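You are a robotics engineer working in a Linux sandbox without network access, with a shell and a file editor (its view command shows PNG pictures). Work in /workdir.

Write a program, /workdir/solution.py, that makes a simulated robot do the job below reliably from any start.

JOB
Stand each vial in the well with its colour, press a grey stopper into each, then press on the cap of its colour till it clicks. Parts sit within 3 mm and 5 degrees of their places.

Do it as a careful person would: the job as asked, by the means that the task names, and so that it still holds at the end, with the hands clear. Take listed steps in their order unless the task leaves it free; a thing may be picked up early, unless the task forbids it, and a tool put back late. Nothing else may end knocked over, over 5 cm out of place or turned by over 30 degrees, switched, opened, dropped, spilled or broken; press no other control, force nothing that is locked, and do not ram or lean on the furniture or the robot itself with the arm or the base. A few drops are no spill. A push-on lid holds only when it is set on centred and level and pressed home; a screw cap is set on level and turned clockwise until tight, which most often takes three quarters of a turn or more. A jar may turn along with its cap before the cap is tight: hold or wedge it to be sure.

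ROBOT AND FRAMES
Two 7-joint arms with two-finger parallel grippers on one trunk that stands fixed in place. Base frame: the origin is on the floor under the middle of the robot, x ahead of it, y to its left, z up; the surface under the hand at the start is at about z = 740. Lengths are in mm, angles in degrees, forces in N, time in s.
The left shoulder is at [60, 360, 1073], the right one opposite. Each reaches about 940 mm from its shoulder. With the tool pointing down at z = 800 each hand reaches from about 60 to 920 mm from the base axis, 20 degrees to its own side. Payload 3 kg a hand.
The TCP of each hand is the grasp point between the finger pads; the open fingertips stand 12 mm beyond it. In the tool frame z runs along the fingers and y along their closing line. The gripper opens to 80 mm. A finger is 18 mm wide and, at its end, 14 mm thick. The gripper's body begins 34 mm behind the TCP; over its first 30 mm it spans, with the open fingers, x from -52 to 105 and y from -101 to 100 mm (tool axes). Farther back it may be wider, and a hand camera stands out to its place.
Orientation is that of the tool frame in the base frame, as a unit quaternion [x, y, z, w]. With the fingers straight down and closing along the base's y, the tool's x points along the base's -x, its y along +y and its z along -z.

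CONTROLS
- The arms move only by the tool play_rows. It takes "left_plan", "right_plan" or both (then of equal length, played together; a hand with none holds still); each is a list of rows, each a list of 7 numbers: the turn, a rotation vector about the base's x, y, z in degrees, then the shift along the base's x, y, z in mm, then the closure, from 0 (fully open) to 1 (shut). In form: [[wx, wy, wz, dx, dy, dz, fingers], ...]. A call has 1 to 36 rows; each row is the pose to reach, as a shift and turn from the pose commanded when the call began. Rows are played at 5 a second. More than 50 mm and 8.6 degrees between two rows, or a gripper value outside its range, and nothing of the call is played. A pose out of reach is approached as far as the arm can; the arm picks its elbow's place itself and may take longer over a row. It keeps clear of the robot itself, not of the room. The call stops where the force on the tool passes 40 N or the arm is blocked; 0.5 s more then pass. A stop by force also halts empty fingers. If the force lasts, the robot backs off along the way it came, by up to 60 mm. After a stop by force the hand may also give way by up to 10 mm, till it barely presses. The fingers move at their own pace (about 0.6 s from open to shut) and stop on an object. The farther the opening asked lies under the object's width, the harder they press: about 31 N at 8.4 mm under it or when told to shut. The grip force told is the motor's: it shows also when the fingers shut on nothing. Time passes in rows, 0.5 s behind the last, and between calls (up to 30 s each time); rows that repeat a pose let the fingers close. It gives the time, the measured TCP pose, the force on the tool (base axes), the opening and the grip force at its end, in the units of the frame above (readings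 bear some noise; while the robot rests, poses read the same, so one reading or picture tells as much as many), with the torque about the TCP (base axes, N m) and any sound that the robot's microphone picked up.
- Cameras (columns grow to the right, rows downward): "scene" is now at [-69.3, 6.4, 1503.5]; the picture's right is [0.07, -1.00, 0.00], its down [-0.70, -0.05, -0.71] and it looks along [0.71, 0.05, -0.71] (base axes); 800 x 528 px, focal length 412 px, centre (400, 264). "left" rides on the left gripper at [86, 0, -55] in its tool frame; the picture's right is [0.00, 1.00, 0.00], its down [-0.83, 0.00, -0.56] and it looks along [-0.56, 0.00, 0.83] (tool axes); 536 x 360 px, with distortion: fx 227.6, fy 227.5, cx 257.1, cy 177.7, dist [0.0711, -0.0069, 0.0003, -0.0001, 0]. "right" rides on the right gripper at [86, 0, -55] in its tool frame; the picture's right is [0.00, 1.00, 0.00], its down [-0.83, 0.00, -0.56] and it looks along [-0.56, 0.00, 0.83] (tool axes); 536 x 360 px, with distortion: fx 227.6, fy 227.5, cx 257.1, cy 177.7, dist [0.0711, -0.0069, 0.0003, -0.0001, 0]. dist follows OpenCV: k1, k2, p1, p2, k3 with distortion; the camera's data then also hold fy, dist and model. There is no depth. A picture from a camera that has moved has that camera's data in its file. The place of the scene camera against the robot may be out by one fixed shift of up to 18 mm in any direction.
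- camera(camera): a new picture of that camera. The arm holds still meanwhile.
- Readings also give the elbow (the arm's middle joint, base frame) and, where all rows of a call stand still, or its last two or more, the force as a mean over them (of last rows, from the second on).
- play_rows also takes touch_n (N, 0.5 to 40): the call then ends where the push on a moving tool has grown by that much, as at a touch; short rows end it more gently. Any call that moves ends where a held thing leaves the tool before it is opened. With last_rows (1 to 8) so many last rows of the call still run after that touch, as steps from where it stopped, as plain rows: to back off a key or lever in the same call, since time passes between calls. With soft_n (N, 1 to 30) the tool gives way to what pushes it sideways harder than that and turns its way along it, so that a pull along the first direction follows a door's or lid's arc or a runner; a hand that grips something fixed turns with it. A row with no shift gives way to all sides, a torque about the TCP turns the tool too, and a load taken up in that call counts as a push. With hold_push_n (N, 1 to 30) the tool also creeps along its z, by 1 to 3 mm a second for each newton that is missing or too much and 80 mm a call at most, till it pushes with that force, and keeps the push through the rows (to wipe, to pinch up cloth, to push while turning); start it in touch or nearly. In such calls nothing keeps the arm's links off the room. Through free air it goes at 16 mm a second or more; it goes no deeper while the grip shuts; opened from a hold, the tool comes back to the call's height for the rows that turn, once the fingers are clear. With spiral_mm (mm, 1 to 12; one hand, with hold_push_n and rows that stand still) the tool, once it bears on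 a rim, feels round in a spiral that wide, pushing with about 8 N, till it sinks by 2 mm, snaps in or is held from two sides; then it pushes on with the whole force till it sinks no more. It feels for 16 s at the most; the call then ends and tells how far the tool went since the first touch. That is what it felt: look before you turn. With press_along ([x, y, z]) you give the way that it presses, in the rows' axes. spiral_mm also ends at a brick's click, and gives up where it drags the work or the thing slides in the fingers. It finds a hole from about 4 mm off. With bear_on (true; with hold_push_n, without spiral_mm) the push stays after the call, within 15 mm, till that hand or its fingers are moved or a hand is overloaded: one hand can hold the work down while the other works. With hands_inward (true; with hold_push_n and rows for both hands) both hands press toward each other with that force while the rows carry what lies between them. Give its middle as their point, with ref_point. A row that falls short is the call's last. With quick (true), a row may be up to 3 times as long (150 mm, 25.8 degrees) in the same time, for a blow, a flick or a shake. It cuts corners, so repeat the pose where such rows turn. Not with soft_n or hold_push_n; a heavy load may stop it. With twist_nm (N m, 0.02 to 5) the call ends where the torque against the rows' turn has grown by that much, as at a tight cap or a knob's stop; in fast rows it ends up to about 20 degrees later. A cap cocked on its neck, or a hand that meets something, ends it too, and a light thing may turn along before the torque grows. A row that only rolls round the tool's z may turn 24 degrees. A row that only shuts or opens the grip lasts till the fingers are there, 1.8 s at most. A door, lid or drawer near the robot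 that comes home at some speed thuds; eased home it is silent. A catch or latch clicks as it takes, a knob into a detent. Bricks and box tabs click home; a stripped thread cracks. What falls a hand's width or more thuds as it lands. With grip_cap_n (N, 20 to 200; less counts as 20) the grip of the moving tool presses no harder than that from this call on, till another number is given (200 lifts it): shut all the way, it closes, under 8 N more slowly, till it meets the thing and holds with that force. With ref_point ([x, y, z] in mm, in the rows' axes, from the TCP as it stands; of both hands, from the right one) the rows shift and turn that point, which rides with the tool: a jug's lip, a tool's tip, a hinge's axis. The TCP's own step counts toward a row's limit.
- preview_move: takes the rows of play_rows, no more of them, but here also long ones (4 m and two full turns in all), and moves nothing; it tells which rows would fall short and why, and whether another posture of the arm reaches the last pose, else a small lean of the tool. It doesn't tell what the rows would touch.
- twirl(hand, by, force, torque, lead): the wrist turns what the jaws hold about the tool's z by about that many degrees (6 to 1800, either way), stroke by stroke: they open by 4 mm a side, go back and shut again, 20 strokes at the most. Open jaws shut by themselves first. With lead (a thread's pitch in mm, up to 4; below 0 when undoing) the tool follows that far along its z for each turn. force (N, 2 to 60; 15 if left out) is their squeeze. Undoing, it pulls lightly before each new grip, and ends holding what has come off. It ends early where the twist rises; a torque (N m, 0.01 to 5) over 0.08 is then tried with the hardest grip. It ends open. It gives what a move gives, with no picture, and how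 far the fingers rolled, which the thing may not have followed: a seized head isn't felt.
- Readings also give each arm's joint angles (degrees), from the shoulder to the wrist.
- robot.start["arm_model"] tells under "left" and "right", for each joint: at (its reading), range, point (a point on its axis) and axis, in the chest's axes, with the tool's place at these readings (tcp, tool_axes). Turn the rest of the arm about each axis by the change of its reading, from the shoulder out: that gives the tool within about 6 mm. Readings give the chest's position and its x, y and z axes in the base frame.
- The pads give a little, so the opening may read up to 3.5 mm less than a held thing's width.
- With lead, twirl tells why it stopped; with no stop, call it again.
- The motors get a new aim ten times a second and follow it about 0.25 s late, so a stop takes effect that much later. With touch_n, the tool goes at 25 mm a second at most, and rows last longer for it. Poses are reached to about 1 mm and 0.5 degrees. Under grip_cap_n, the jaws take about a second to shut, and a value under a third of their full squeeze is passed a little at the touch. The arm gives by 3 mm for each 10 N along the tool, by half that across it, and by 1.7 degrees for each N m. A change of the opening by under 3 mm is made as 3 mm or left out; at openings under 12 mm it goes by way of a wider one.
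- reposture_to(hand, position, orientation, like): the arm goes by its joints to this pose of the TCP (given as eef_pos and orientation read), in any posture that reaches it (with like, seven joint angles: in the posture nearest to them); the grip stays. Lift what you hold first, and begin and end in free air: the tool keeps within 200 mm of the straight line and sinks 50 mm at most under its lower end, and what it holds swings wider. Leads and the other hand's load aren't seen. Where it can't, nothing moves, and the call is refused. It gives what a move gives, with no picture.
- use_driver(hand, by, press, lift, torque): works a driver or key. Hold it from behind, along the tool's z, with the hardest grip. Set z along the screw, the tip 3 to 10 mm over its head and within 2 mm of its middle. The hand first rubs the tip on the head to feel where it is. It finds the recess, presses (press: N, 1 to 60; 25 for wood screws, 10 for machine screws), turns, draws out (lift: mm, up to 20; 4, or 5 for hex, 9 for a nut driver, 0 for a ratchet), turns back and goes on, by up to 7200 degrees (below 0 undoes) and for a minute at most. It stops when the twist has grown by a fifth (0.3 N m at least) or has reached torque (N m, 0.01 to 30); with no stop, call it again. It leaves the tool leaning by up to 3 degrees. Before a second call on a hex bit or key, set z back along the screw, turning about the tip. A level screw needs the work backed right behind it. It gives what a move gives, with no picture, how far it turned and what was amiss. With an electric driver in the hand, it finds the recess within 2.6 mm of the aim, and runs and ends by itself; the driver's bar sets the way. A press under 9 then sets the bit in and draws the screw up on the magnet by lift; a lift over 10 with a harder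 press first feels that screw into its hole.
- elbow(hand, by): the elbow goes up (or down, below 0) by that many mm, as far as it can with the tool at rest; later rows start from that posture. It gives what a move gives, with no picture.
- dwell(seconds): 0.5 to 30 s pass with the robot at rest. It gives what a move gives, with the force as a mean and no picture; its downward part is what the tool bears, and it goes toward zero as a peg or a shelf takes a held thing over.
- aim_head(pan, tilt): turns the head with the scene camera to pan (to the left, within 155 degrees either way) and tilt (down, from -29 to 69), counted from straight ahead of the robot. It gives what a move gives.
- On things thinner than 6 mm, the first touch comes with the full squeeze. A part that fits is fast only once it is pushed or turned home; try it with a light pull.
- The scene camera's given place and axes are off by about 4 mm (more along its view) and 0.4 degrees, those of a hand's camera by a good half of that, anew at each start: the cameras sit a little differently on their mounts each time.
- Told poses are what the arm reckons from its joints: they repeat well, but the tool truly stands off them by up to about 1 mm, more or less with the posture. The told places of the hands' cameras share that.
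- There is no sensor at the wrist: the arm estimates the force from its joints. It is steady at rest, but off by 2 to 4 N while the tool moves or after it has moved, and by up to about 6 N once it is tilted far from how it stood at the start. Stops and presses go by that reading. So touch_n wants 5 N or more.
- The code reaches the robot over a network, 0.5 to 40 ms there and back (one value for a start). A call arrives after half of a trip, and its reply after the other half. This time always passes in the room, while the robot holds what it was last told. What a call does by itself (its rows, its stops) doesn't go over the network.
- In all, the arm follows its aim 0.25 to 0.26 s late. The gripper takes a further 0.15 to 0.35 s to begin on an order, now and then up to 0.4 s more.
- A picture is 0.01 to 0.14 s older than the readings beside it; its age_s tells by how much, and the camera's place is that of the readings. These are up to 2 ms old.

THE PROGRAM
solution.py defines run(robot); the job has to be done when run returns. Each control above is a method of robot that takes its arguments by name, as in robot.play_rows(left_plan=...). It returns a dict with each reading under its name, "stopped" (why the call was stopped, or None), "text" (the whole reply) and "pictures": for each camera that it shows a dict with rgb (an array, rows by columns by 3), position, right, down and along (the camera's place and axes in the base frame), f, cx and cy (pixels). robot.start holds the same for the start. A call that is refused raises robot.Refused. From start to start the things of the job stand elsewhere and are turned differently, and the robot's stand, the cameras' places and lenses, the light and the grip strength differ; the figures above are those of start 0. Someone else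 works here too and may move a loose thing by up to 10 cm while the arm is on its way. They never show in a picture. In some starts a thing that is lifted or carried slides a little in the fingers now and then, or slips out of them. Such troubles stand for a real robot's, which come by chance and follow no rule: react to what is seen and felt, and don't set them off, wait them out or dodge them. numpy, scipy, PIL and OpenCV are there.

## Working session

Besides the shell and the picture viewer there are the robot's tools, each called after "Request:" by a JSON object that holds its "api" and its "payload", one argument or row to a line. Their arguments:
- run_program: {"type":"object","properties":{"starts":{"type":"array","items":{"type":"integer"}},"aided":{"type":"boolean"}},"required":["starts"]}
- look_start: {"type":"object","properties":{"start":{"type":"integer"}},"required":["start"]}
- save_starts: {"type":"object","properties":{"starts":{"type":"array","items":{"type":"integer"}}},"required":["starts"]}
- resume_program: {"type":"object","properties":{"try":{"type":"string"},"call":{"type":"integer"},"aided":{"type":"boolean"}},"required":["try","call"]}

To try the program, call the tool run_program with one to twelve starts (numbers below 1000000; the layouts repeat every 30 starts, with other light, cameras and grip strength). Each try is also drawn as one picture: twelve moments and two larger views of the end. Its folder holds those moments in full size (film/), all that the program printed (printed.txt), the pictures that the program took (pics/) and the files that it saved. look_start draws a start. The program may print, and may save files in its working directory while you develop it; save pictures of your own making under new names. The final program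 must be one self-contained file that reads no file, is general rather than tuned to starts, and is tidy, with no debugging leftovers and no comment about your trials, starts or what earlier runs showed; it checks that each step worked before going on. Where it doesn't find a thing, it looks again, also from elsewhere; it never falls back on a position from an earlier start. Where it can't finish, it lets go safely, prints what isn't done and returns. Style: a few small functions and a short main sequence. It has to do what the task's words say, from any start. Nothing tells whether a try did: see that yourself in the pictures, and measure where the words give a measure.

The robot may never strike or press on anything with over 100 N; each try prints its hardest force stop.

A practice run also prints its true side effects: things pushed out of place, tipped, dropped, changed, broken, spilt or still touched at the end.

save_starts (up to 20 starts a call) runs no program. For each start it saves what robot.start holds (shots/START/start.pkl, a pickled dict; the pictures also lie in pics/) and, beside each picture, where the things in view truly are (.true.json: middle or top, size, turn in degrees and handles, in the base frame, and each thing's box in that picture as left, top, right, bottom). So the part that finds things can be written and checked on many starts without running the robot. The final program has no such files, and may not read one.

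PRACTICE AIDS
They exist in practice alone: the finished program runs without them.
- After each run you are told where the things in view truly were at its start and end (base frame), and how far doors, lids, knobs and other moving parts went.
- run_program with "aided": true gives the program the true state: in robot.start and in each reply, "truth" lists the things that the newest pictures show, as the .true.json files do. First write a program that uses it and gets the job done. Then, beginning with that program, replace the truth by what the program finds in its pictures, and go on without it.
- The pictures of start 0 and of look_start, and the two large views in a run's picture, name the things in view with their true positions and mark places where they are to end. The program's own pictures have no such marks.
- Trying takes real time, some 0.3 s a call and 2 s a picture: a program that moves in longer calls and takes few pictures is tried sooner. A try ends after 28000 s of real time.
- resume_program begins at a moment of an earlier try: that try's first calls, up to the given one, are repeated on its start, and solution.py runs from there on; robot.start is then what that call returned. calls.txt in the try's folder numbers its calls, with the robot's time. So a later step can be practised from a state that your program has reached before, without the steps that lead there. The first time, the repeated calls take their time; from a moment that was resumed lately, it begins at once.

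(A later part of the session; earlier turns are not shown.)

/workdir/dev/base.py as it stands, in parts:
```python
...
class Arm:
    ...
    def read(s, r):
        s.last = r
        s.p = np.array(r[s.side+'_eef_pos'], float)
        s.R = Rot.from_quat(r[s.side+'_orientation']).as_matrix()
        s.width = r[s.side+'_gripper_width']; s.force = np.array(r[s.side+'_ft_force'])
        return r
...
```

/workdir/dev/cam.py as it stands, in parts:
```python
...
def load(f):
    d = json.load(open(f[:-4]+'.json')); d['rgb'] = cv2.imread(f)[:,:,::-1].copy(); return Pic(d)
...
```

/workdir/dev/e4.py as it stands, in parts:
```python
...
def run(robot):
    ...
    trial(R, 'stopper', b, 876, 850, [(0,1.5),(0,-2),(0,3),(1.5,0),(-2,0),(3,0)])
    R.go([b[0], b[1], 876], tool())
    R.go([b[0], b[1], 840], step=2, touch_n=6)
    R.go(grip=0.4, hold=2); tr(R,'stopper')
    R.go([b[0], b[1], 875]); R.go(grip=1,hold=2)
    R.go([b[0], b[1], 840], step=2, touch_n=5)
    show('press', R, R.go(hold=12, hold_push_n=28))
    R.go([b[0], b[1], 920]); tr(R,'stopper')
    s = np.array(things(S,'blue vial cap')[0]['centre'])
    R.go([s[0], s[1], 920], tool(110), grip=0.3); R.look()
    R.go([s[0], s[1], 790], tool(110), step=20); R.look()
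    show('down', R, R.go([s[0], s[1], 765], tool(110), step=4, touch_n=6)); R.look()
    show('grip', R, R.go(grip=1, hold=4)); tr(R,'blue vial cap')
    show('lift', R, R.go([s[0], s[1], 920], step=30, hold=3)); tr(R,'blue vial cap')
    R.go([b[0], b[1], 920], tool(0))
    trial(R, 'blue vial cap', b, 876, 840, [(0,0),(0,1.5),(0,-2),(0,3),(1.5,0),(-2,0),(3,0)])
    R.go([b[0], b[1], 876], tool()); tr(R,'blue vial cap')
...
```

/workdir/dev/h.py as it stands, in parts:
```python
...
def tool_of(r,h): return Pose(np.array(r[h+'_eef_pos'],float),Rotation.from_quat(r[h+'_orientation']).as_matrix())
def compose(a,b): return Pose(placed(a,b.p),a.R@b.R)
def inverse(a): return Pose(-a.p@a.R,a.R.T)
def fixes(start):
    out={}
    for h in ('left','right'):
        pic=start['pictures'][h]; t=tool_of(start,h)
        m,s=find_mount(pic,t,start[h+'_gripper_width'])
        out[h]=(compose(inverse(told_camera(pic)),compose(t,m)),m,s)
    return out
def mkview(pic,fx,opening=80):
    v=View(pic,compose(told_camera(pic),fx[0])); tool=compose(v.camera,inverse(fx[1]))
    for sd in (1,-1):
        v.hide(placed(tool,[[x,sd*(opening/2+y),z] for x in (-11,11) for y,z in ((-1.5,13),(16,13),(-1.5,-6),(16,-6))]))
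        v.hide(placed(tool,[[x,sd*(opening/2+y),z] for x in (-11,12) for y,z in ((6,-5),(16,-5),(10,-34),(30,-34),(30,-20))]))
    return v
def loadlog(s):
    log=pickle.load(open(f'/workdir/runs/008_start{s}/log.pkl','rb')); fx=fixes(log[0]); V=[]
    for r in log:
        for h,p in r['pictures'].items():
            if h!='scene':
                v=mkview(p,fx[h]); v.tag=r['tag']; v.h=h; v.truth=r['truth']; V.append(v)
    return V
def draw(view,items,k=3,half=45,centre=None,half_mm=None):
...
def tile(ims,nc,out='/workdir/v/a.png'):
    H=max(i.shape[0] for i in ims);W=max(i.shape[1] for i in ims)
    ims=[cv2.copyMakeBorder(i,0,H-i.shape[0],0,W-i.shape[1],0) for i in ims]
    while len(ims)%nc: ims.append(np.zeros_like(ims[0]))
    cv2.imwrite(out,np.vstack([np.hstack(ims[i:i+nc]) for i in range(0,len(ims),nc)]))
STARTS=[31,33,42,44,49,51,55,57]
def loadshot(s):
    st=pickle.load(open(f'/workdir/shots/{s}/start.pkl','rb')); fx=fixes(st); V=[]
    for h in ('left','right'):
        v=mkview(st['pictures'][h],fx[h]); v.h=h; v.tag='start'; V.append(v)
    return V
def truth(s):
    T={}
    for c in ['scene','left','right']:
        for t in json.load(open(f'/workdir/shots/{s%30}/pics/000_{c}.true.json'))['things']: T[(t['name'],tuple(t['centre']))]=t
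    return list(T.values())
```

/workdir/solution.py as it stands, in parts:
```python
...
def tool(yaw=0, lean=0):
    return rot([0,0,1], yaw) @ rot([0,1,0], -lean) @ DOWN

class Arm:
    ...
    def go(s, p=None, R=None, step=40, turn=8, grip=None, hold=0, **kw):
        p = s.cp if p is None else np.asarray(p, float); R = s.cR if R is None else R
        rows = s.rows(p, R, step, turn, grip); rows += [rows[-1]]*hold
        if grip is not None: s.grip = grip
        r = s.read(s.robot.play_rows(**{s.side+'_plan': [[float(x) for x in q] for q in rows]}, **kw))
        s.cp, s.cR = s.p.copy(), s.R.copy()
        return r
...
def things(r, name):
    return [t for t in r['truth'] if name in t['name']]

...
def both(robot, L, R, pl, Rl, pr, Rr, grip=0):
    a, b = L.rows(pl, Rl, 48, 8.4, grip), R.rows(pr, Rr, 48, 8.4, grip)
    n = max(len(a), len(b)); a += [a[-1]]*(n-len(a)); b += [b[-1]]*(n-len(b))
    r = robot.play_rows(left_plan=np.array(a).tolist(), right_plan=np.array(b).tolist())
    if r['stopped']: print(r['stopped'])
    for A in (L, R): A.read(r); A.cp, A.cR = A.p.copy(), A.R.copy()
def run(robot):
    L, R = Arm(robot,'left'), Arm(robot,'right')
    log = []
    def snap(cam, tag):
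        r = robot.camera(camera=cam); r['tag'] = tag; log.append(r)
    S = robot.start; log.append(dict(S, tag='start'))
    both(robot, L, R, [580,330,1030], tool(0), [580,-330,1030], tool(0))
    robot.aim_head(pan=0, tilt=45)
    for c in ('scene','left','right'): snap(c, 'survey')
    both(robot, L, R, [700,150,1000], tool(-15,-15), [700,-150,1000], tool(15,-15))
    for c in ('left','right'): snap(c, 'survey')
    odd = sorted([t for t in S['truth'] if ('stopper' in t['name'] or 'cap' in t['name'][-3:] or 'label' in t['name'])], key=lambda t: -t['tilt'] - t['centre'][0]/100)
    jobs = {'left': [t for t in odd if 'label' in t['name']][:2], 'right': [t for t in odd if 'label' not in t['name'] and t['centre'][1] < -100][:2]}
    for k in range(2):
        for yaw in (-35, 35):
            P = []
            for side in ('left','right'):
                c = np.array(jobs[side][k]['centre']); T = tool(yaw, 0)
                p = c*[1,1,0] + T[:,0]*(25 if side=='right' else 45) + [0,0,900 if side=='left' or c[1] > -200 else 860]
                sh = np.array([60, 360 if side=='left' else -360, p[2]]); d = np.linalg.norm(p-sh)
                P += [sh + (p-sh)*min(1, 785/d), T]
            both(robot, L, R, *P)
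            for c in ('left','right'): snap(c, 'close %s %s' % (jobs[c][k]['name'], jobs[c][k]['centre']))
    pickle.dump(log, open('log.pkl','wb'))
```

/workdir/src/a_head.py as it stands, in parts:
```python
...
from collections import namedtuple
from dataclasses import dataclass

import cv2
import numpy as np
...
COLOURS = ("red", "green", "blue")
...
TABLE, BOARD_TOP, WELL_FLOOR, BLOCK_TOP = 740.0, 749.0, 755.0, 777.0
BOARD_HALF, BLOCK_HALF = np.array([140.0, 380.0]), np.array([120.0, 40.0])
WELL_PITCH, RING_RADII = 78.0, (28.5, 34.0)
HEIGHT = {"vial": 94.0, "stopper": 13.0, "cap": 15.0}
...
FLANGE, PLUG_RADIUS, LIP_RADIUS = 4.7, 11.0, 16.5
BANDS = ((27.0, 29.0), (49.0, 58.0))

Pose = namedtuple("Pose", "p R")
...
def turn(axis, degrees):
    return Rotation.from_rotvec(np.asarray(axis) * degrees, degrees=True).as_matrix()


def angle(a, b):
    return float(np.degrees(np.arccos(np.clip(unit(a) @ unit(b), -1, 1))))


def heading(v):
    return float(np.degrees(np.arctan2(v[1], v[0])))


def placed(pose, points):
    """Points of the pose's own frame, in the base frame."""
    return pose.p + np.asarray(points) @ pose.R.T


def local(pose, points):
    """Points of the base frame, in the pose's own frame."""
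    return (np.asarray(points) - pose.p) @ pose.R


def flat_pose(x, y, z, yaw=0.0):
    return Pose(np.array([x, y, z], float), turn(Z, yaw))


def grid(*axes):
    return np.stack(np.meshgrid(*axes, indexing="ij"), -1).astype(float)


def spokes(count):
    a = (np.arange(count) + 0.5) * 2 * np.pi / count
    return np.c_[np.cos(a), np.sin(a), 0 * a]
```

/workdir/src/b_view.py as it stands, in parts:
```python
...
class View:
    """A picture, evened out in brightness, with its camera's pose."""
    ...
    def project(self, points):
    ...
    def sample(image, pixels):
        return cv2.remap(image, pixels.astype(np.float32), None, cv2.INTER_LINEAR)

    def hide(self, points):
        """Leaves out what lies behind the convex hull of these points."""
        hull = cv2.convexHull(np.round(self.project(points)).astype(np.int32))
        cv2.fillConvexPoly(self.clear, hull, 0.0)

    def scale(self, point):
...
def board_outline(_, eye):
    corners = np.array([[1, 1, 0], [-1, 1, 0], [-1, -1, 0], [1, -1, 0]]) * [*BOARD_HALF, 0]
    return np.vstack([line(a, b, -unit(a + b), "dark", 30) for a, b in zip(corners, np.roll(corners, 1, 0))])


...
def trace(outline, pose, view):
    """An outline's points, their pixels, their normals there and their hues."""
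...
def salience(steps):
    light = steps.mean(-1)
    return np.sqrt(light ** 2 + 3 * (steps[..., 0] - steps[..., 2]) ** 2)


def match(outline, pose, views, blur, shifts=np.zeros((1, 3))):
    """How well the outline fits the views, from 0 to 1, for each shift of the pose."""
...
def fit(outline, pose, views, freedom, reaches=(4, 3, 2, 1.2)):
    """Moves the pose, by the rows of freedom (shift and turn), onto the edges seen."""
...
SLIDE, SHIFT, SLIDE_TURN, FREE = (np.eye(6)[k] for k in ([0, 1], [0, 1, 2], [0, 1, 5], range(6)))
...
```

```bash
cd /workdir
sed -i 's/BANDS = ((27.0, 29.0), (49.0, 58.0))/BANDS = ((26.5, 29.3), (49.5, 58.5))/' src/a_head.py
cat > src/c_find.py <<'E'
# ---------------------------------------------------------------- finding things

CELL = 2.5
MAP = grid(np.arange(380, 1090, CELL), np.arange(-620, 640, CELL), [0])[:, :, 0]
PRINT_SPOTS = {"red": ((-64, -95, 59), (-47, 36, 90), (-50, 171, 85), (-34, 81, 114)),
               "green": ((-65, -134, 59), (-49, 0, 86), (-51, 135, 82), (-33, 119, 114)),
               "blue": ((-65, -174, 59), (-52, -36, 81), (-55, 98, 77), (-32, 157, 113))}
OUTLINES = {"vial": vial_outline, "stopper": stopper_outline, "cap": cap_outline}
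TILTS = {"vial": (57, 90), "stopper": (35, 62, 180), "cap": (22, 90)}
SURE, FAIR = 0.6, 0.35


def top_view(views, height, measure):
    """A map of a measure of the colours at one height: the mean over the views."""
    total, weight = 0.0, 0.1
    for view in views:
        pixels = view.project(MAP + Z * height)
        seen = view.sample(view.clear, pixels)
        total, weight = total + seen * measure(view.sample(view.rgb, pixels)), weight + seen
    return (total / weight).astype(np.float32)


def tint(colour):
    """The measure of how strongly a colour stands out from the other two."""
    k = COLOURS.index(colour)
    return lambda rgb: np.clip((rgb[..., k] - np.delete(rgb, k, -1).max(-1)) / (rgb[..., k] + 0.2) - 0.12, 0, 0.25)


def blurred(chart, width):
    return cv2.GaussianBlur(chart, (0, 0), width / CELL)


def best_place(marks, height, yaws):
    """The flat pose at which the marks, each a map and a point, sum up highest."""
    def shifted(chart, offset):
        shift = np.float32([[1, 0, -offset[1] / CELL], [0, 1, -offset[0] / CELL]])
        return cv2.warpAffine(chart, shift, chart.shape[::-1])
    best = (-np.inf, None)
    for yaw in yaws:
        total = sum(shifted(chart, turn(Z, yaw) @ point) for chart, point in marks)
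        if total.max() > best[0]:
            best = total.max(), flat_pose(*MAP.reshape(-1, 3)[total.argmax(), :2], height, yaw)
    return best[1]


def find_board(views):
    dark = blurred(top_view(views, BOARD_TOP, lambda rgb: np.clip(0.7 - rgb.mean(-1), 0, 0.25)), 4)
    slopes = np.gradient(dark)
    marks = [(side[0] * slopes[0] + side[1] * slopes[1], point)
             for point, _, side, _ in board_outline(None, None)[::2].astype(np.float32)]
    outline = partial(board_outline, None)
    pose = fit(outline, best_place(marks, BOARD_TOP, range(-12, 13)), views, SLIDE_TURN, (8, 5, 3))
    return pose if match(outline, pose, views, 1.5)[0] > FAIR else None


def find_leaflet(views, board):
    behind = local(board, MAP)[..., 0] > BOARD_HALF[0]
    marks = [(np.minimum(blurred(top_view(views, TABLE + spot[2], tint(colour)), 5), 0.1) * behind, spot)
             for colour, spots in PRINT_SPOTS.items() for spot in spots]
    return best_place(marks, TABLE, range(-12, 13))


def find_block(views):
    distance = np.hypot(*grid(*[np.arange(-18, 19) * CELL] * 2).transpose(2, 0, 1)) - np.mean(RING_RADII)
    ring = np.exp(-(distance / 4) ** 2) - 0.4 * np.exp(-(distance / 10) ** 2)
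    marks = [(cv2.filter2D(top_view(views, BLOCK_TOP, tint(colour)), -1, ring), X * WELL_PITCH * (k - 1))
             for k, colour in enumerate(COLOURS)]
    return refind_block(best_place(marks, BLOCK_TOP, range(0, 360, 2)), views)


def refind_block(pose, views):
    outline = partial(block_outline, None)
    pose = fit(outline, pose, views, SLIDE_TURN)
    return pose if match(outline, pose, views, 0.8)[0] > FAIR else None
E
python - <<'E'
import re
s=open('src/a_head.py').read()
s=s.replace("from dataclasses import dataclass\n","from dataclasses import dataclass\nfrom functools import partial\n")
open('src/a_head.py','w').write(s)
E
cat > t12.py <<'E'
exec(open('dev/h.py').read())
sets=[(s,loadlog(s)[2:6]) for s in STARTS]+[(s,loadshot(s)) for s in range(30)]
pickle.dump([(s,[v.__dict__ for v in V]) for s,V in sets],open('v/sets.pkl','wb'))
for s,V in sets:
    T={t['name']:t for t in truth(s)}
    t0=time.time(); b=find_board(V); t1=time.time(); l=find_leaflet(V,b); t2=time.time(); k=find_block(V); t3=time.time()
    def err(p,n,dy): 
        if p is None: return None
        if n not in T: return ('?',p.p[:2]-b.p[:2],round(heading(p.R[:,0])))
        return np.r_[p.p[:2]-T[n]['centre'][:2],(heading(p.R[:,0])-T[n]['yaw']-dy+180)%360-180].round(1)
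    print(s,err(b,'vial kit board',90),err(l,'vial leaflet',90),err(k,'capping block',0),'%.1f %.1f %.1f'%(t1-t0,t2-t1,t3-t2), match(partial(board_outline,None),b,V,1.5).round(2))
E
python t12.py
```

```text
31 [1.7 3.5 0.4] ('?', array([302.35, -34.55]), 0) [-1.5  0.1 -0.3] 0.5 0.7 0.4 [0.49]
33 [-4.7  2.4  0. ] ('?', array([307.2,  65.1]), -1) [-1.  -0.7  0.3] 0.5 0.7 0.4 [0.72]
42 [-4.8  2.6  0.1] ('?', array([315.84,  -8.64]), 3) [-0.7 -0.5 -0.5] 0.5 0.8 0.4 [0.7]
44 [ 2.8 -3.4  0.4] ('?', array([273.67,  23.35]), -3) [-0.   0.4  0.4] 0.5 0.7 0.3 [0.62]
49 [-5.5 -3.7 -0. ] ('?', array([312.95,  38.65]), 0) [-2.3  0.8  0.2] 0.5 0.7 0.3 [0.7]
51 [-1.8 -3.8  0.6] ('?', array([311.84, -91.19]), 2) [-1.  -0.   0.2] 0.5 0.7 0.3 [0.6]
55 [-4.  -0.3  0. ] [-0.5 -0.5  0. ] [-0.   1.1  0.6] 0.5 0.7 0.3 [0.68]
57 [-3.8  2.6  0.2] ('?', array([309.34, -54.08]), 2) [-0.3  1.1 -0.5] 0.5 0.7 0.3 [0.63]
0 [-4.3 -5.1 -0.5] ('?', array([280.33,  11.61]), 1) [-1.2  0.5 -0.2] 0.5 0.4 0.2 [0.67]
1 [0.2 3.3 0.8] ('?', array([306.34, -39.28]), -3) [-0.7 -2.4 -0.6] 0.5 0.4 0.3 [0.48]
2 [-5.1  4.2 -0. ] ('?', array([313.64, -24.67]), 3) [-2.2 -0.1  0.2] 0.5 0.4 0.3 [0.69]
3 [-1.   0.4  0.5] ('?', array([306.02,  67.07]), -5) [ 0.9 -0.6 -0.1] 0.5 0.4 0.3 [0.64]
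4 [ 2.5 -2.2  0.5] ('?', array([295.5 ,  -9.29]), 3) [0.4 1.3 0.4] 0.5 0.4 0.3 [0.66]
5 [-2.   3.4 -0.3] ('?', array([290.49,  29.61]), 3) [-0.1 -0.1 -0.2] 0.5 0.4 0.3 [0.6]
6 [-3.5  1.2  0.1] ('?', array([298.52, -71.65]), 1) [0.9 1.8 0. ] 0.5 0.4 0.3 [0.58]
7 [-2.4  4.4  0.6] ('?', array([289.95,   1.61]), -2) [-0.8  1.5 -0.2] 0.5 0.4 0.3 [0.6]
8 [-4.3  3.8  0.3] [0.5 0.5 0. ] [-1.  -0.5  0.1] 0.5 0.4 0.3 [0.68]
9 [-7.4  3.1  0. ] ('?', array([297.42,  39.86]), -2) [-2.3 -1.2  0.1] 0.5 0.4 0.3 [0.68]
10 [-5.7  5.  -0.8] ('?', array([306.73,  -5.46]), 1) [-1.6  0.5  0.3] 0.5 0.4 0.3 [0.62]
11 [-2.6  4.1  0.1] [0.5 3.5 1. ] [0.3 0.1 0.1] 0.5 0.4 0.3 [0.6]
12 [-5.4  2.9  0. ] ('?', array([321.37,  -8.87]), 6) [ 0.1 -1.2 -0.6] 0.5 0.4 0.3 [0.71]
13 [-4.1 -2.6  0.1] ('?', array([311.62,  82.58]), -1) [-0.3  0.  -0.3] 0.5 0.4 0.3 [0.75]
14 [-4.4 -3.2  0.2] ('?', array([280.9 ,  20.66]), -4) [-0.2  0.3  0.3] 0.5 0.4 0.3 [0.63]
15 [-5.5  4.1 -0.5] [-3.5  1.5 -1. ] [-1.6  0.8  0.2] 0.5 0.4 0.2 [0.7]
16 [-4.7 -4.2 -0.3] ('?', array([295.73,   6.69]), 0) [-1.3 -1.  -0.5] 0.5 0.4 0.3 [0.68]
17 [-1.9 -4.9  0.1] [-1.  -3.5 -1. ] [-0.7 -1.3  0.1] 0.5 0.4 0.3 [0.58]
18 [-3.9 -3.5 -0.5] [-0.5 -1.   0. ] [ 0.1 -0.4  0.2] 0.5 0.4 0.2 [0.67]
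19 [-5.5 -3.5  0.1] ('?', array([310.52,  36.04]), -1) [-0.3  0.3  0.2] 0.5 0.4 0.3 [0.72]
20 [-1.8  2.2  0.5] [0.5 0.5 0. ] [-0.3 -0.2  0.5] 0.5 0.4 0.3 [0.6]
21 [-2.1  2.8  0.1] ('?', array([ 312.09, -100.31]), 1) [ 0.5  0.5 -0. ] 0.5 0.4 0.3 [0.6]
22 [-3.2 -3.5  0.5] ('?', array([ 304.74, -118.53]), 0) [-1.3  0.7 -0.3] 0.5 0.4 0.3 [0.65]
23 [-4.6  2.4  0. ] ('?', array([312.14,  32.62]), 0) [-0.9  1.7 -0.3] 0.5 0.4 0.3 [0.6]
24 [3.5 3.7 0.1] [ 0.5  0.5 -2. ] [ 0.7 -0.1  0. ] 0.5 0.4 0.3 [0.66]
25 [-1.9  2.4 -0.3] [-3.  -0.5 -2. ] [-1.6 -0.3  0.3] 0.5 0.4 0.2 [0.55]
26 [-3.8  5.9  0.5] ('?', array([307.34, -56.91]), -1) [-0.3  2.   0.3] 0.5 0.4 0.2 [0.71]
27 [-5.1  4.9  0.2] ('?', array([310.6 , -53.87]), 3) [-2.1  0.2 -0.4] 0.5 0.4 0.2 [0.62]
28 [-1.   4.4  0.4] ('?', array([ 305.97, -134.36]), 3) [ 0.  -0.4 -0.3] 0.5 0.4 0.3 [0.62]
29 [-4.1  3.1  0. ] ('?', array([ 307.64, -121.59]), 3) [-0.  -0.2  0.1] 0.5 0.4 0.2 [0.67]
```

```bash
cd /workdir; python - <<'E'
s=open('src/b_view.py').read()
s=s.replace('''    def hide(self, points):
        """Leaves out what lies behind the convex hull of these points."""
        hull = cv2.convexHull(np.round(self.project(points)).astype(np.int32))
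        cv2.fillConvexPoly(self.clear, hull, 0.0)
''','''    def without(self, hulls):
        """The view, less what lies behind the convex hull of each of these sets of points."""
        view = copy(self)
        view.clear = self.clear.copy()
        for points in hulls:
            cv2.fillConvexPoly(view.clear, cv2.convexHull(np.round(self.project(points)).astype(np.int32)), 0.0)
        return view

    def shows(self, point):
        return self.sample(self.clear, self.project(point)[None, None])[0, 0] > 0.5
''')
s=s.replace("* [*BOARD_HALF, 0]","* [*(BOARD_HALF - BOARD_RIM), 0]")
open('src/b_view.py','w').write(s)
s=open('src/a_head.py').read()
s=s.replace("from dataclasses import dataclass\n","from copy import copy\nfrom dataclasses import dataclass\n")
s=s.replace("WELL_PITCH, RING_RADII = 78.0, (28.5, 34.0)","BOARD_RIM, WELL_PITCH, RING_RADII = 4.0, 78.0, (28.5, 34.0)")
s=s.replace('''BANDS = (''','''DRUMS = {"vial": ((26.0, -47.0, 25.0), (16.5, 25.0, 47.0)),      # radius, low, high from the middle
         "stopper": ((11.0, -6.5, 1.8), (15.5, 1.8, 6.5)),
         "cap": ((20.0, -7.5, 7.5),)}
BANDS = (''')
s+='''

def compose(outer, inner):
    return Pose(placed(outer, inner.p), outer.R @ inner.R)


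def inverse(pose):
    return Pose(-pose.p @ pose.R, pose.R.T)


def tipped(tilt, toward):
    """The turn that tips the z axis by tilt, toward a heading."""
    return turn(turn(Z, toward) @ Y, tilt)


def box_gap(pose, half, points):
    """How far points lie outside a box; below 0 inside."""
    over = np.abs(local(pose, points)) - half
    return np.linalg.norm(np.maximum(over, 0), axis=-1) + np.minimum(over.max(-1), 0)


@dataclass(eq=False)
class Part:
    """A vial, stopper or cap; its pose is that of its middle, with z along its axis."""
    kind: str
    colour: str
    pose: Pose

    def __str__(self):
        return f"{self.colour} {self.kind}"

    def at(self, pose):
        return Part(self.kind, self.colour, pose)

    @property
    def tilt(self):
        return angle(self.pose.R[:, 2], Z)

    def hull(self, margin=0.0):
        rims = [spokes(16) * (radius + margin) + Z * height
                for radius, low, high in DRUMS[self.kind] for height in (low, high)]
        return placed(self.pose, np.vstack(rims))

    def resting(self, floor):
        """The part, raised or lowered till it bears on a floor."""
        return self.at(Pose(self.pose.p + Z * (floor - self.hull()[:, 2].min()), self.pose.R))

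    def gap(self, points):
        q = local(self.pose, points)
        across, gaps = np.hypot(q[..., 0], q[..., 1]), []
        for radius, low, high in DRUMS[self.kind]:
            out, over = across - radius, np.maximum(low - q[..., 2], q[..., 2] - high)
            gaps.append(np.hypot(np.maximum(out, 0), np.maximum(over, 0)) + np.minimum(np.maximum(out, over), 0))
        return np.min(gaps, 0)
'''
open('src/a_head.py','w').write(s)
s=open('dev/h.py').read()
a=s.index("    for sd in (1,-1):"); b=s.index("def loadlog")
s=s[:a]+'''    return v.without([placed(tool,[[x,sd*(opening/2+y),z] for x in (-11,12) for y,z in q]) for sd in (1,-1) for q in (((-1.5,13),(16,13),(-1.5,-6),(16,-6)),((6,-5),(16,-5),(10,-34),(30,-34),(30,-20)))])
'''+s[b:]
s=s.replace("def compose(a,b): return Pose(placed(a,b.p),a.R@b.R)\n","").replace("def inverse(a): return Pose(-a.p@a.R,a.R.T)\n","")
s+='''
def loadsets():
    out=[]
    for s,L in pickle.load(open('/workdir/v/sets.pkl','rb')):
        V=[]
        for d in L:
            v=View.__new__(View); v.__dict__.update(d); V.append(v)
        out.append((s,V))
    return out
'''
open('dev/h.py','w').write(s)
E
cat >> src/c_find.py <<'E'


def oddness(rgb):
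    """The measure of how much a spot differs from its surroundings."""
    around = cv2.medianBlur(np.clip(rgb * 200, 0, 255).astype(np.uint8), 31) / np.float32(200)
    return np.minimum(salience(rgb - around), 0.25)


def outline_of(part):
    return partial(OUTLINES[part.kind], part.colour)


def score(part, views):
    return match(outline_of(part), part.pose, views, 0.5)[0]


def peaks(chart, count):
    tops = (chart == ndimage.maximum_filter(chart, 11)) & (chart > 0.008)
    return MAP[tops][np.argsort(-chart[tops])][:count]


def search(guesses, views, span):
    """The best fit among the guessed poses of a part, each shifted by up to span."""
    steps = np.linspace(-span, span, 15)
    shifts, found = grid(steps, steps, [0]).reshape(-1, 3), []
    for guess in guesses:
        scores = match(outline_of(guess), guess.pose, views, span / 12, shifts)
        found.append((scores.max(), guess.at(Pose(guess.pose.p + shifts[scores.argmax()], guess.pose.R))))
    best = [part for _, part in sorted(found, key=lambda pair: -pair[0])[:3]]
    fits = [part.at(fit(outline_of(part), part.pose, views, FREE if part.tilt > 1 else SLIDE)) for part in best]
    return max(fits, key=lambda part: score(part, views))


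class Scene:
    """What stands where."""

    def __init__(self, board, leaflet, block):
        self.board, self.leaflet, self.block = board, leaflet, block
        self.loose = []

    def boxes(self):
        face = compose(self.leaflet, Pose(np.array([1.0, 0, 113]), turn(Y, 30)))
        return [(flat_pose(700, 0, TABLE - 100), np.array([900, 900, 100])),
                (self.board, np.r_[BOARD_HALF, 0] + Z * 0),
                (Pose(self.block.p - Z * 14, self.block.R), np.r_[BLOCK_HALF, 14]),
                (face, np.array([30, 212, 150]))]

    def block_hull(self):
        return placed(self.block, grid([-121, 121], [-41, 41], [-28, 0]).reshape(-1, 3))

    def floors(self, point, margin=0.0):
        """The heights of the surfaces within a margin of a point."""
        outside = (np.abs(local(self.board, point)[:2]) - BOARD_HALF).max()
        return [BOARD_TOP] * int(outside <= margin) + [TABLE] * int(outside > -margin)

    def guesses(self, part, point, tilts):
        for tilt in tilts:
            for toward in range(0, 360, 20 if tilt % 180 else 360):
                for floor in self.floors(point, 20):
                    yield part.at(Pose(point, tipped(tilt, toward))).resting(floor)

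    def find(self, kind, colour, count, views):
        """Looks all over the views for so many loose parts of one kind."""
        height, width, span = (790, 14, 42) if kind == "vial" else (757, 8, 14)
        chart = blurred(top_view(views, height, oddness if kind == "stopper" else tint(colour)), width)
        free = np.min([box_gap(pose, half, MAP + Z * height) for pose, half in self.boxes()[2:]], 0) > 10
        free &= local(self.leaflet, MAP)[..., 0] < np.where(np.abs(local(self.leaflet, MAP)[..., 1]) < 212, -70, 100)
        seeds = peaks(chart * free, 4 * count + 1)
        best = [(0.0, None)] * len(seeds)
        for tilts in ((0,), TILTS[kind]):
            for k, seed in enumerate(seeds):
                if best[k][0] < SURE and sum(value >= SURE for value, _ in best) < count:
                    near = [view for view in views if view.shows(seed + Z * height)] or views
                    part = search(self.guesses(Part(kind, colour, None), seed, tilts), near, span)
                    best[k] = max(best[k], (score(part, views), part), key=lambda pair: pair[0])
        return sorted([b for b in best if b[1]], key=lambda pair: -pair[0])
E
cat > t13.py <<'E'
exec(open('dev/h.py').read())
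a,b=int(sys.argv[1]),int(sys.argv[2])
for s,V in loadsets()[a:b]:
    T=truth(s)
    b=find_board(V); S=Scene(b,find_leaflet(V,b),find_block(V))
    W=[v.without([S.block_hull()]) for v in V]
    print('==',s,b.p[:2]-[t for t in T if 'board' in t['name']][0]['centre'][:2])
    for kind,col,n in [('vial',c,1) for c in COLOURS]+[('cap',c,1) for c in COLOURS]+[('stopper','grey',3)]:
        t0=time.time(); F=S.find(kind,col,n,W)
        nm={'vial':col+' label vial','cap':col+' vial cap','stopper':'vial stopper'}[kind]
        out=[]
        for sc,p in F[:n]:
            t=min([t for t in T if t['name']==nm],key=lambda t:np.linalg.norm(p.pose.p-t['centre']))
            e=p.pose.p-t['centre']; bad=np.linalg.norm(e)>5 or abs(p.tilt-t['tilt'])>10
            if bad or t['tilt'] or sc<0.6: out.append('%s%.2f e%s tilt %d/%d'%('BAD ' if bad else '',sc,e.round(0),p.tilt,t['tilt']))
        if out or len(F)<n or (len(F)>n and F[n][0]>0.3): print('  ',kind,col,out,'next',[round(x[0],2) for x in F[n:n+2]],'%.1fs'%(time.time()-t0))
        W=[v.without([p.hull(2) for _,p in F[:n]]) for v in W]
E
python t13.py 0 8
```

```text
== 31 [-2.32 -0.23]
   vial green ['0.55 e[-1.  2.  0.] tilt 0/0'] next [np.float64(0.22), np.float64(0.21)] 0.8s
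   cap green ['0.77 e[-1. -0. -3.] tilt 25/20'] next [np.float64(0.08)] 0.4s
== 33 [-1.86 -0.16]
   vial red ['0.59 e[-1.  0.  2.] tilt 57/59'] next [np.float64(0.21), np.float64(0.2)] 0.8s
   vial green ['0.59 e[-1. -0.  0.] tilt 0/0'] next [np.float64(0.19), np.float64(0.17)] 1.4s
   cap red ['BAD 0.61 e[-0. -3. -8.] tilt 0/25'] next [] 0.1s
   stopper grey [] next [np.float64(0.36)] 0.2s
== 42 [-1.57 -0.76]
   vial red ['0.45 e[1. 1. 0.] tilt 0/0'] next [np.float64(0.22), np.float64(0.21)] 1.3s
   vial green ['0.49 e[ 0. -0.  0.] tilt 0/0'] next [np.float64(0.16), np.float64(0.15)] 0.8s
   stopper grey ['BAD 0.48 e[-194.  498.    7.] tilt 71/0'] next [np.float64(0.43), np.float64(0.43)] 4.5s
== 44 [-0.82  0.33]
   vial red ['0.47 e[ 2. -1.  0.] tilt 0/0'] next [np.float64(0.22), np.float64(0.18)] 1.1s
   vial green ['0.49 e[1. 0. 0.] tilt 0/0'] next [np.float64(0.38), np.float64(0.06)] 0.7s
   vial blue ['0.56 e[2. 1. 0.] tilt 0/0'] next [np.float64(0.29), np.float64(0.23)] 0.6s
   stopper grey ['BAD 0.49 e[-132.  523.   -8.] tilt 41/0'] next [np.float64(0.43), np.float64(0.43)] 3.7s
== 49 [-2.82  0.46]
   vial red ['0.59 e[ 1.  1. -2.] tilt 59/58'] next [np.float64(0.27), np.float64(0.22)] 1.1s
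   vial green ['0.38 e[-1. -0.  0.] tilt 0/0'] next [np.float64(0.23), np.float64(0.19)] 1.2s
   vial blue ['0.55 e[-2. -2.  1.] tilt 91/92'] next [np.float64(0.4), np.float64(0.17)] 0.9s
   stopper grey ['BAD 0.57 e[-72. 506. -16.] tilt 46/0', 'BAD 0.52 e[-73. 459.  -5.] tilt 59/0'] next [np.float64(0.45), np.float64(0.42)] 4.2s
== 51 [-1.28 -0.62]
   vial red ['0.70 e[-0.  0. -1.] tilt 54/53'] next [np.float64(0.22), np.float64(0.12)] 0.6s
   vial green ['0.47 e[-0. -0.  0.] tilt 0/0'] next [np.float64(0.21), np.float64(0.1)] 0.9s
   stopper grey ['BAD 0.59 e[-203.  586.  -19.] tilt 48/0'] next [np.float64(0.56), np.float64(0.43)] 4.2s
== 55 [0.14 1.67]
   vial green ['BAD 0.13 e[413.   8. -17.] tilt 54/0'] next [np.float64(0.11), np.float64(0.11)] 0.7s
   vial blue ['BAD 0.50 e[ 62. 328. -10.] tilt 58/0'] next [np.float64(0.16), np.float64(0.15)] 0.7s
   cap red ['BAD 0.76 e[-1. -2. -6.] tilt 0/22'] next [] 0.1s
   cap blue ['BAD 0.67 e[-1. -0. -8.] tilt 0/27'] next [] 0.1s
   stopper grey ['BAD 0.51 e[-194.  591.   -9.] tilt 63/0'] next [np.float64(0.48), np.float64(0.47)] 2.6s
== 57 [-0.07  0.04]
   vial red ['0.58 e[0. 2. 0.] tilt 0/0'] next [np.float64(0.22), np.float64(0.2)] 1.5s
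   vial green ['BAD 0.22 e[ 164. -350.  -36.] tilt 87/0'] next [np.float64(0.17), np.float64(0.17)] 1.4s
   vial blue ['0.53 e[-0.  3.  0.] tilt 0/0'] next [np.float64(0.5), np.float64(0.19)] 0.8s
   cap green ['0.77 e[ 0.  2. -3.] tilt 25/19'] next [np.float64(0.1), np.float64(0.07)] 0.4s
   stopper grey ['BAD 0.53 e[-122.  463.  -12.] tilt 63/0'] next [np.float64(0.48), np.float64(0.44)] 3.5s
```

```bash
cd /workdir; cat > t14.py <<'E'
exec(open('dev/h.py').read())
ims=[]
for s,V in loadsets()[6:8]:
    print([(t['name'],t['centre']) for t in truth(s) if 'label' in t['name']])
    for v in V: ims.append(np.clip(v.rgb*215,0,255).astype(np.uint8)[:,:,::-1].copy())
tile([ims[i] for i in (0,2,4,6)],2)
E
python t14.py
```

```text
[('red label vial', [748.0, -17.0, 796.0]), ('green label vial', [636.0, 263.0, 796.0]), ('blue label vial', [575.0, 350.0, 796.0])]
[('red label vial', [754.0, 244.0, 796.0]), ('green label vial', [620.0, 282.0, 796.0]), ('blue label vial', [599.0, 370.0, 796.0])]
```

View /workdir/v/a.png

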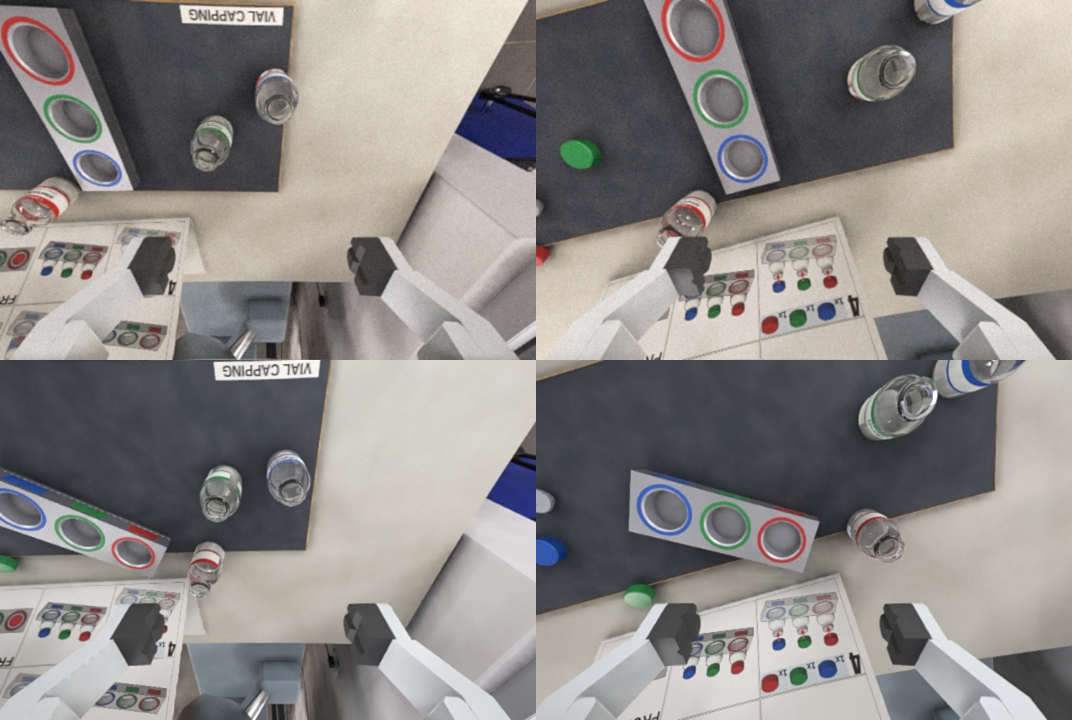

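```bash
cd /workdir; cat > t15.py <<'E'
exec(open('dev/h.py').read())
ims=[]
for s in (31,33,42,49,51,55):
    V=loadlog(s); T=truth(s)
    seen=set()
    for v in V[6:]:
        if v.tag in seen: continue
        seen.add(v.tag)
        if 'label' not in v.tag: continue
        c=np.array(eval(v.tag[v.tag.index('['):])); col=v.tag.split()[1]
        t=[t for t in T if t['name']==col+' label vial'][0]
        vs=[w for w in V[6:] if w.tag==v.tag]
        P=Part('vial',col,None)
        g=[P.at(Pose(c,tipped(t['tilt'],a))) for a in (range(0,360,20) if t['tilt'] else [0])]
        p=search(g,vs,14)
        print(s,col,p.pose.p-c,p.tilt,t['tilt'],score(p,vs),[ (fit(outline_of(p),p.pose,[w],SLIDE).p-p.pose.p)[:2] for w in vs])
        for w in vs: ims.append(draw(w,[(outline_of(p),p.pose)],k=3,half=42,half_mm=60))
tile(ims,6)
E
python t15.py
```

```text
31 blue [-0.13 -0.5   0.  ] 0.00011459665254114654 0 0.6397850513458252 [array([ 0.59, -0.76]), array([-0.73,  1.  ])]
31 red [-1.26 -0.32  0.  ] 0.00011459665254114654 0 0.6385583281517029 [array([ 0.79, -0.7 ]), array([-0.98,  0.78])]
33 red [ 1.63 -0.46 -2.36] 59.46086749228331 59 0.7843184471130371 [array([-0.43,  0.44]), array([0.36, 0.12])]
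33 blue [-0.98 -0.35  0.  ] 0.00011459665254114654 0 0.7501286864280701 [array([-0.53,  0.23]), array([ 0.3 , -0.18])]
42 red [ 0.83 -0.02  0.  ] 0.00011459665254114654 0 0.6203569173812866 [array([-0.2 ,  0.02]), array([ 0.32, -0.02])]
42 blue [ 0.49 -0.48  0.  ] 0.00011459665254114654 0 0.6874380707740784 [array([-0.46,  0.15]), array([ 0.29, -0.13])]
49 blue [ 0.09  0.79 -0.38] 92.80582545458715 92 0.8199449777603149 [array([ 0.22, -0.2 ]), array([-0.23,  0.04])]
49 red [ 1.87  0.78 -0.61] 57.82234877518829 58 0.7910639047622681 [array([ 0.43, -0.39]), array([-0.47,  0.74])]
51 red [ 1.06 -0.32  0.46] 52.47316820695042 53 0.8008242249488831 [array([-0.33, -0.17]), array([0.46, 0.23])]
51 green [ 0.33 -0.09  0.  ] 0.00011459665254114654 0 0.5824642777442932 [array([-0.48, -0.53]), array([0.75, 0.89])]
55 red [1.18 0.69 0.  ] 0.00011459665254114654 0 0.6511266827583313 [array([0.35, 0.15]), array([-0.36,  0.01])]
55 green [1.15 1.58 0.  ] 0.00011459665254114654 0 0.5684531927108765 [array([0.64, 0.3 ]), array([-0.65, -0.32])]
```

View /workdir/v/a.png

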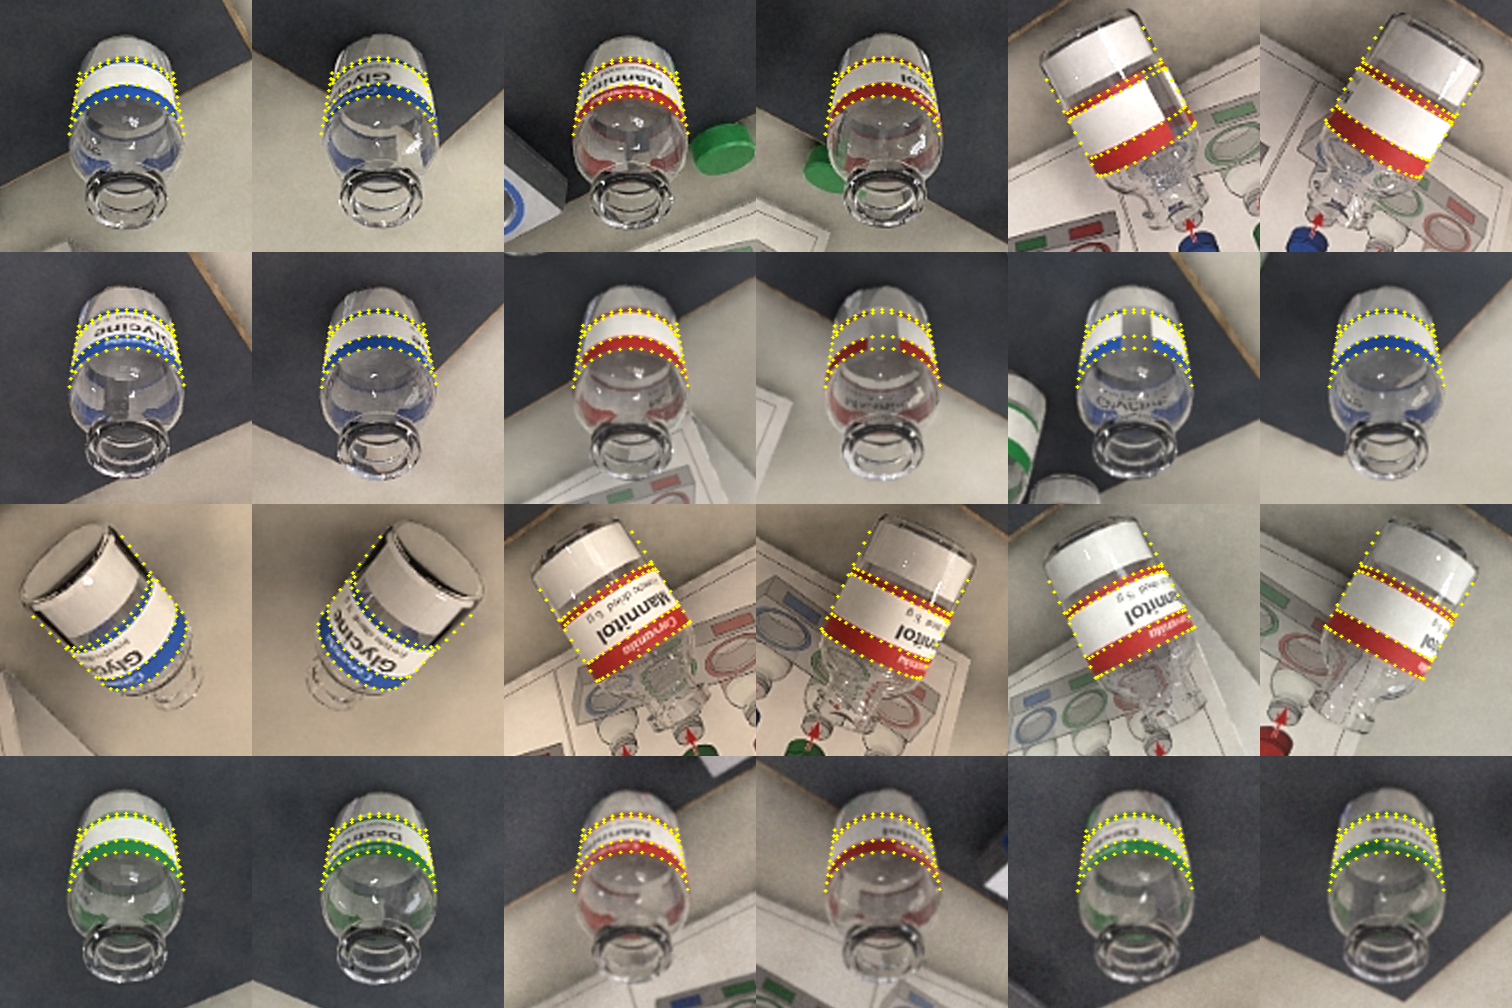

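```bash
cd /workdir; cat > t16.py <<'E'
exec(open('dev/h.py').read())
ST=np.eye(6)[[0,1,2,5]]
for s in STARTS:
    log=pickle.load(open(f'runs/008_start{s}/log.pkl','rb')); fx=fixes(log[0])
    V=loadlog(s); blk=find_block(V[2:6]); o=partial(block_outline,None)
    for h in ('left','right'):
        rows=[]
        for v in V:
            if v.h!=h: continue
            px=trace(o,blk,v)[1]; vis=v.sample(v.clear,px[None]).mean()
            if vis<0.8: continue
            p=fit(o,blk,[v],ST); tool=compose(v.camera,inverse(fx[h][1]))
            if match(o,p,[v],0.8)[0]<0.6: continue
            piv=placed(tool,[9,0,3]); r=p.p-piv
            rows.append((p.p, np.array([np.cross(v.camera.R[:,k],r) for k in (0,1)]).T*np.pi/180, v.tag[:6]))
        if len(rows)<3: continue
        A=np.vstack([np.c_[np.eye(3),J] for _,J,_ in rows]); b=np.concatenate([p for p,_,_ in rows])
        x=np.linalg.lstsq(A,b,rcond=None)[0]; res=(b-A@x).reshape(-1,3)
        print(s,h,len(rows),'rot',x[3:],'before',b.reshape(-1,3).std(0),'after',res.std(0),'z',round(x[2],2), 'told-rot',Rotation.from_matrix(fx[h][0].R).as_rotvec(degrees=True),'fix',fx[h][0].p)
E
python t16.py
```

```text
31 right 4 rot [ 0.27 -0.02] before [0.58 0.13 0.31] after [0.2  0.15 0.16] z 776.67 told-rot [-0.    0.    0.26] fix [-0.29  1.62 -1.12]
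33 right 3 rot [0.19 0.04] before [0.33 0.55 0.38] after [0.51 0.42 0.19] z 776.27 told-rot [ 0.   -0.   -0.13] fix [-2.03 -1.55 -1.07]
42 right 3 rot [ 0.59 -0.1 ] before [0.14 0.39 0.42] after [0.23 0.17 0.04] z 778.06 told-rot [-0.    0.    0.07] fix [ 0.24 -2.09 -0.52]
44 left 6 rot [-0.1  -0.05] before [0.35 0.29 0.26] after [0.24 0.21 0.32] z 777.12 told-rot [-0.    0.    0.25] fix [-0.64 -0.48 -2.29]
44 right 3 rot [0.03 0.19] before [0.29 0.3  0.18] after [0.22 0.12 0.12] z 776.53 told-rot [-0.    0.    0.07] fix [ 0.37  1.02 -4.99]
49 left 3 rot [ 0.16 -0.  ] before [0.3  0.15 0.15] after [0.26 0.17 0.07] z 776.62 told-rot [ 0.   -0.    0.03] fix [ 1.82  0.92 -1.94]
51 right 3 rot [0.96 0.22] before [0.26 0.74 0.53] after [0.1  0.32 0.05] z 776.83 told-rot [0.   0.   0.03] fix [-3.29 -1.79 -4.12]
57 left 3 rot [0.1  0.03] before [0.12 0.31 0.46] after [0.18 0.29 0.42] z 777.17 told-rot [ 0.   -0.   -0.03] fix [ 1.29 -0.84  1.73]
57 right 3 rot [0.19 0.3 ] before [0.34 0.59 0.14] after [0.22 0.13 0.15] z 776.39 told-rot [-0.   -0.    0.01] fix [1.67 1.09 1.86]
```

```bash
cd /workdir; cp solution.py dev/e6_old.py; python - <<'E'
s=open('solution.py').read()
s=s[:s.index('def run(robot):')]+'''def run(robot):
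    L, R = Arm(robot,'left'), Arm(robot,'right')
    log = []
    def snap(A, tag):
        r = robot.camera(camera=A.side); r['tag'] = tag; r['tool'] = (A.p.copy(), A.R.copy()); r['joints'] = A.last[A.side+'_joint angles']; log.append(r)
    S = robot.start; log.append(dict(S, tag='start'))
    for x,y,z,yaw,lean in ((470,260,960,0,5),(690,380,1020,0,-5),(700,150,1010,-15,-15)):
        both(robot, L, R, [x,y,z], tool(yaw,lean), [x,-y,z], tool(-yaw,lean))
        for A in (L,R): snap(A, 'survey')
    b = np.array(things(S,'block')[0]['centre'])
    for A,B,sg in ((L,R,1),(R,L,-1)):
        B.go([400,-520*sg,1060], tool(0))
        for z in (940,880):
            for yaw in ((-60,0,60) if z==940 else (60,0,-60)):
                A.go([b[0],b[1],z], tool(yaw-30*sg)); snap(A,'roll %d'%z)
        A.go([550,200*sg,1000], tool(0))
    pickle.dump(log, open('log.pkl','wb'))
'''
open('solution.py','w').write(s)
E
```

```text
(no output)
```

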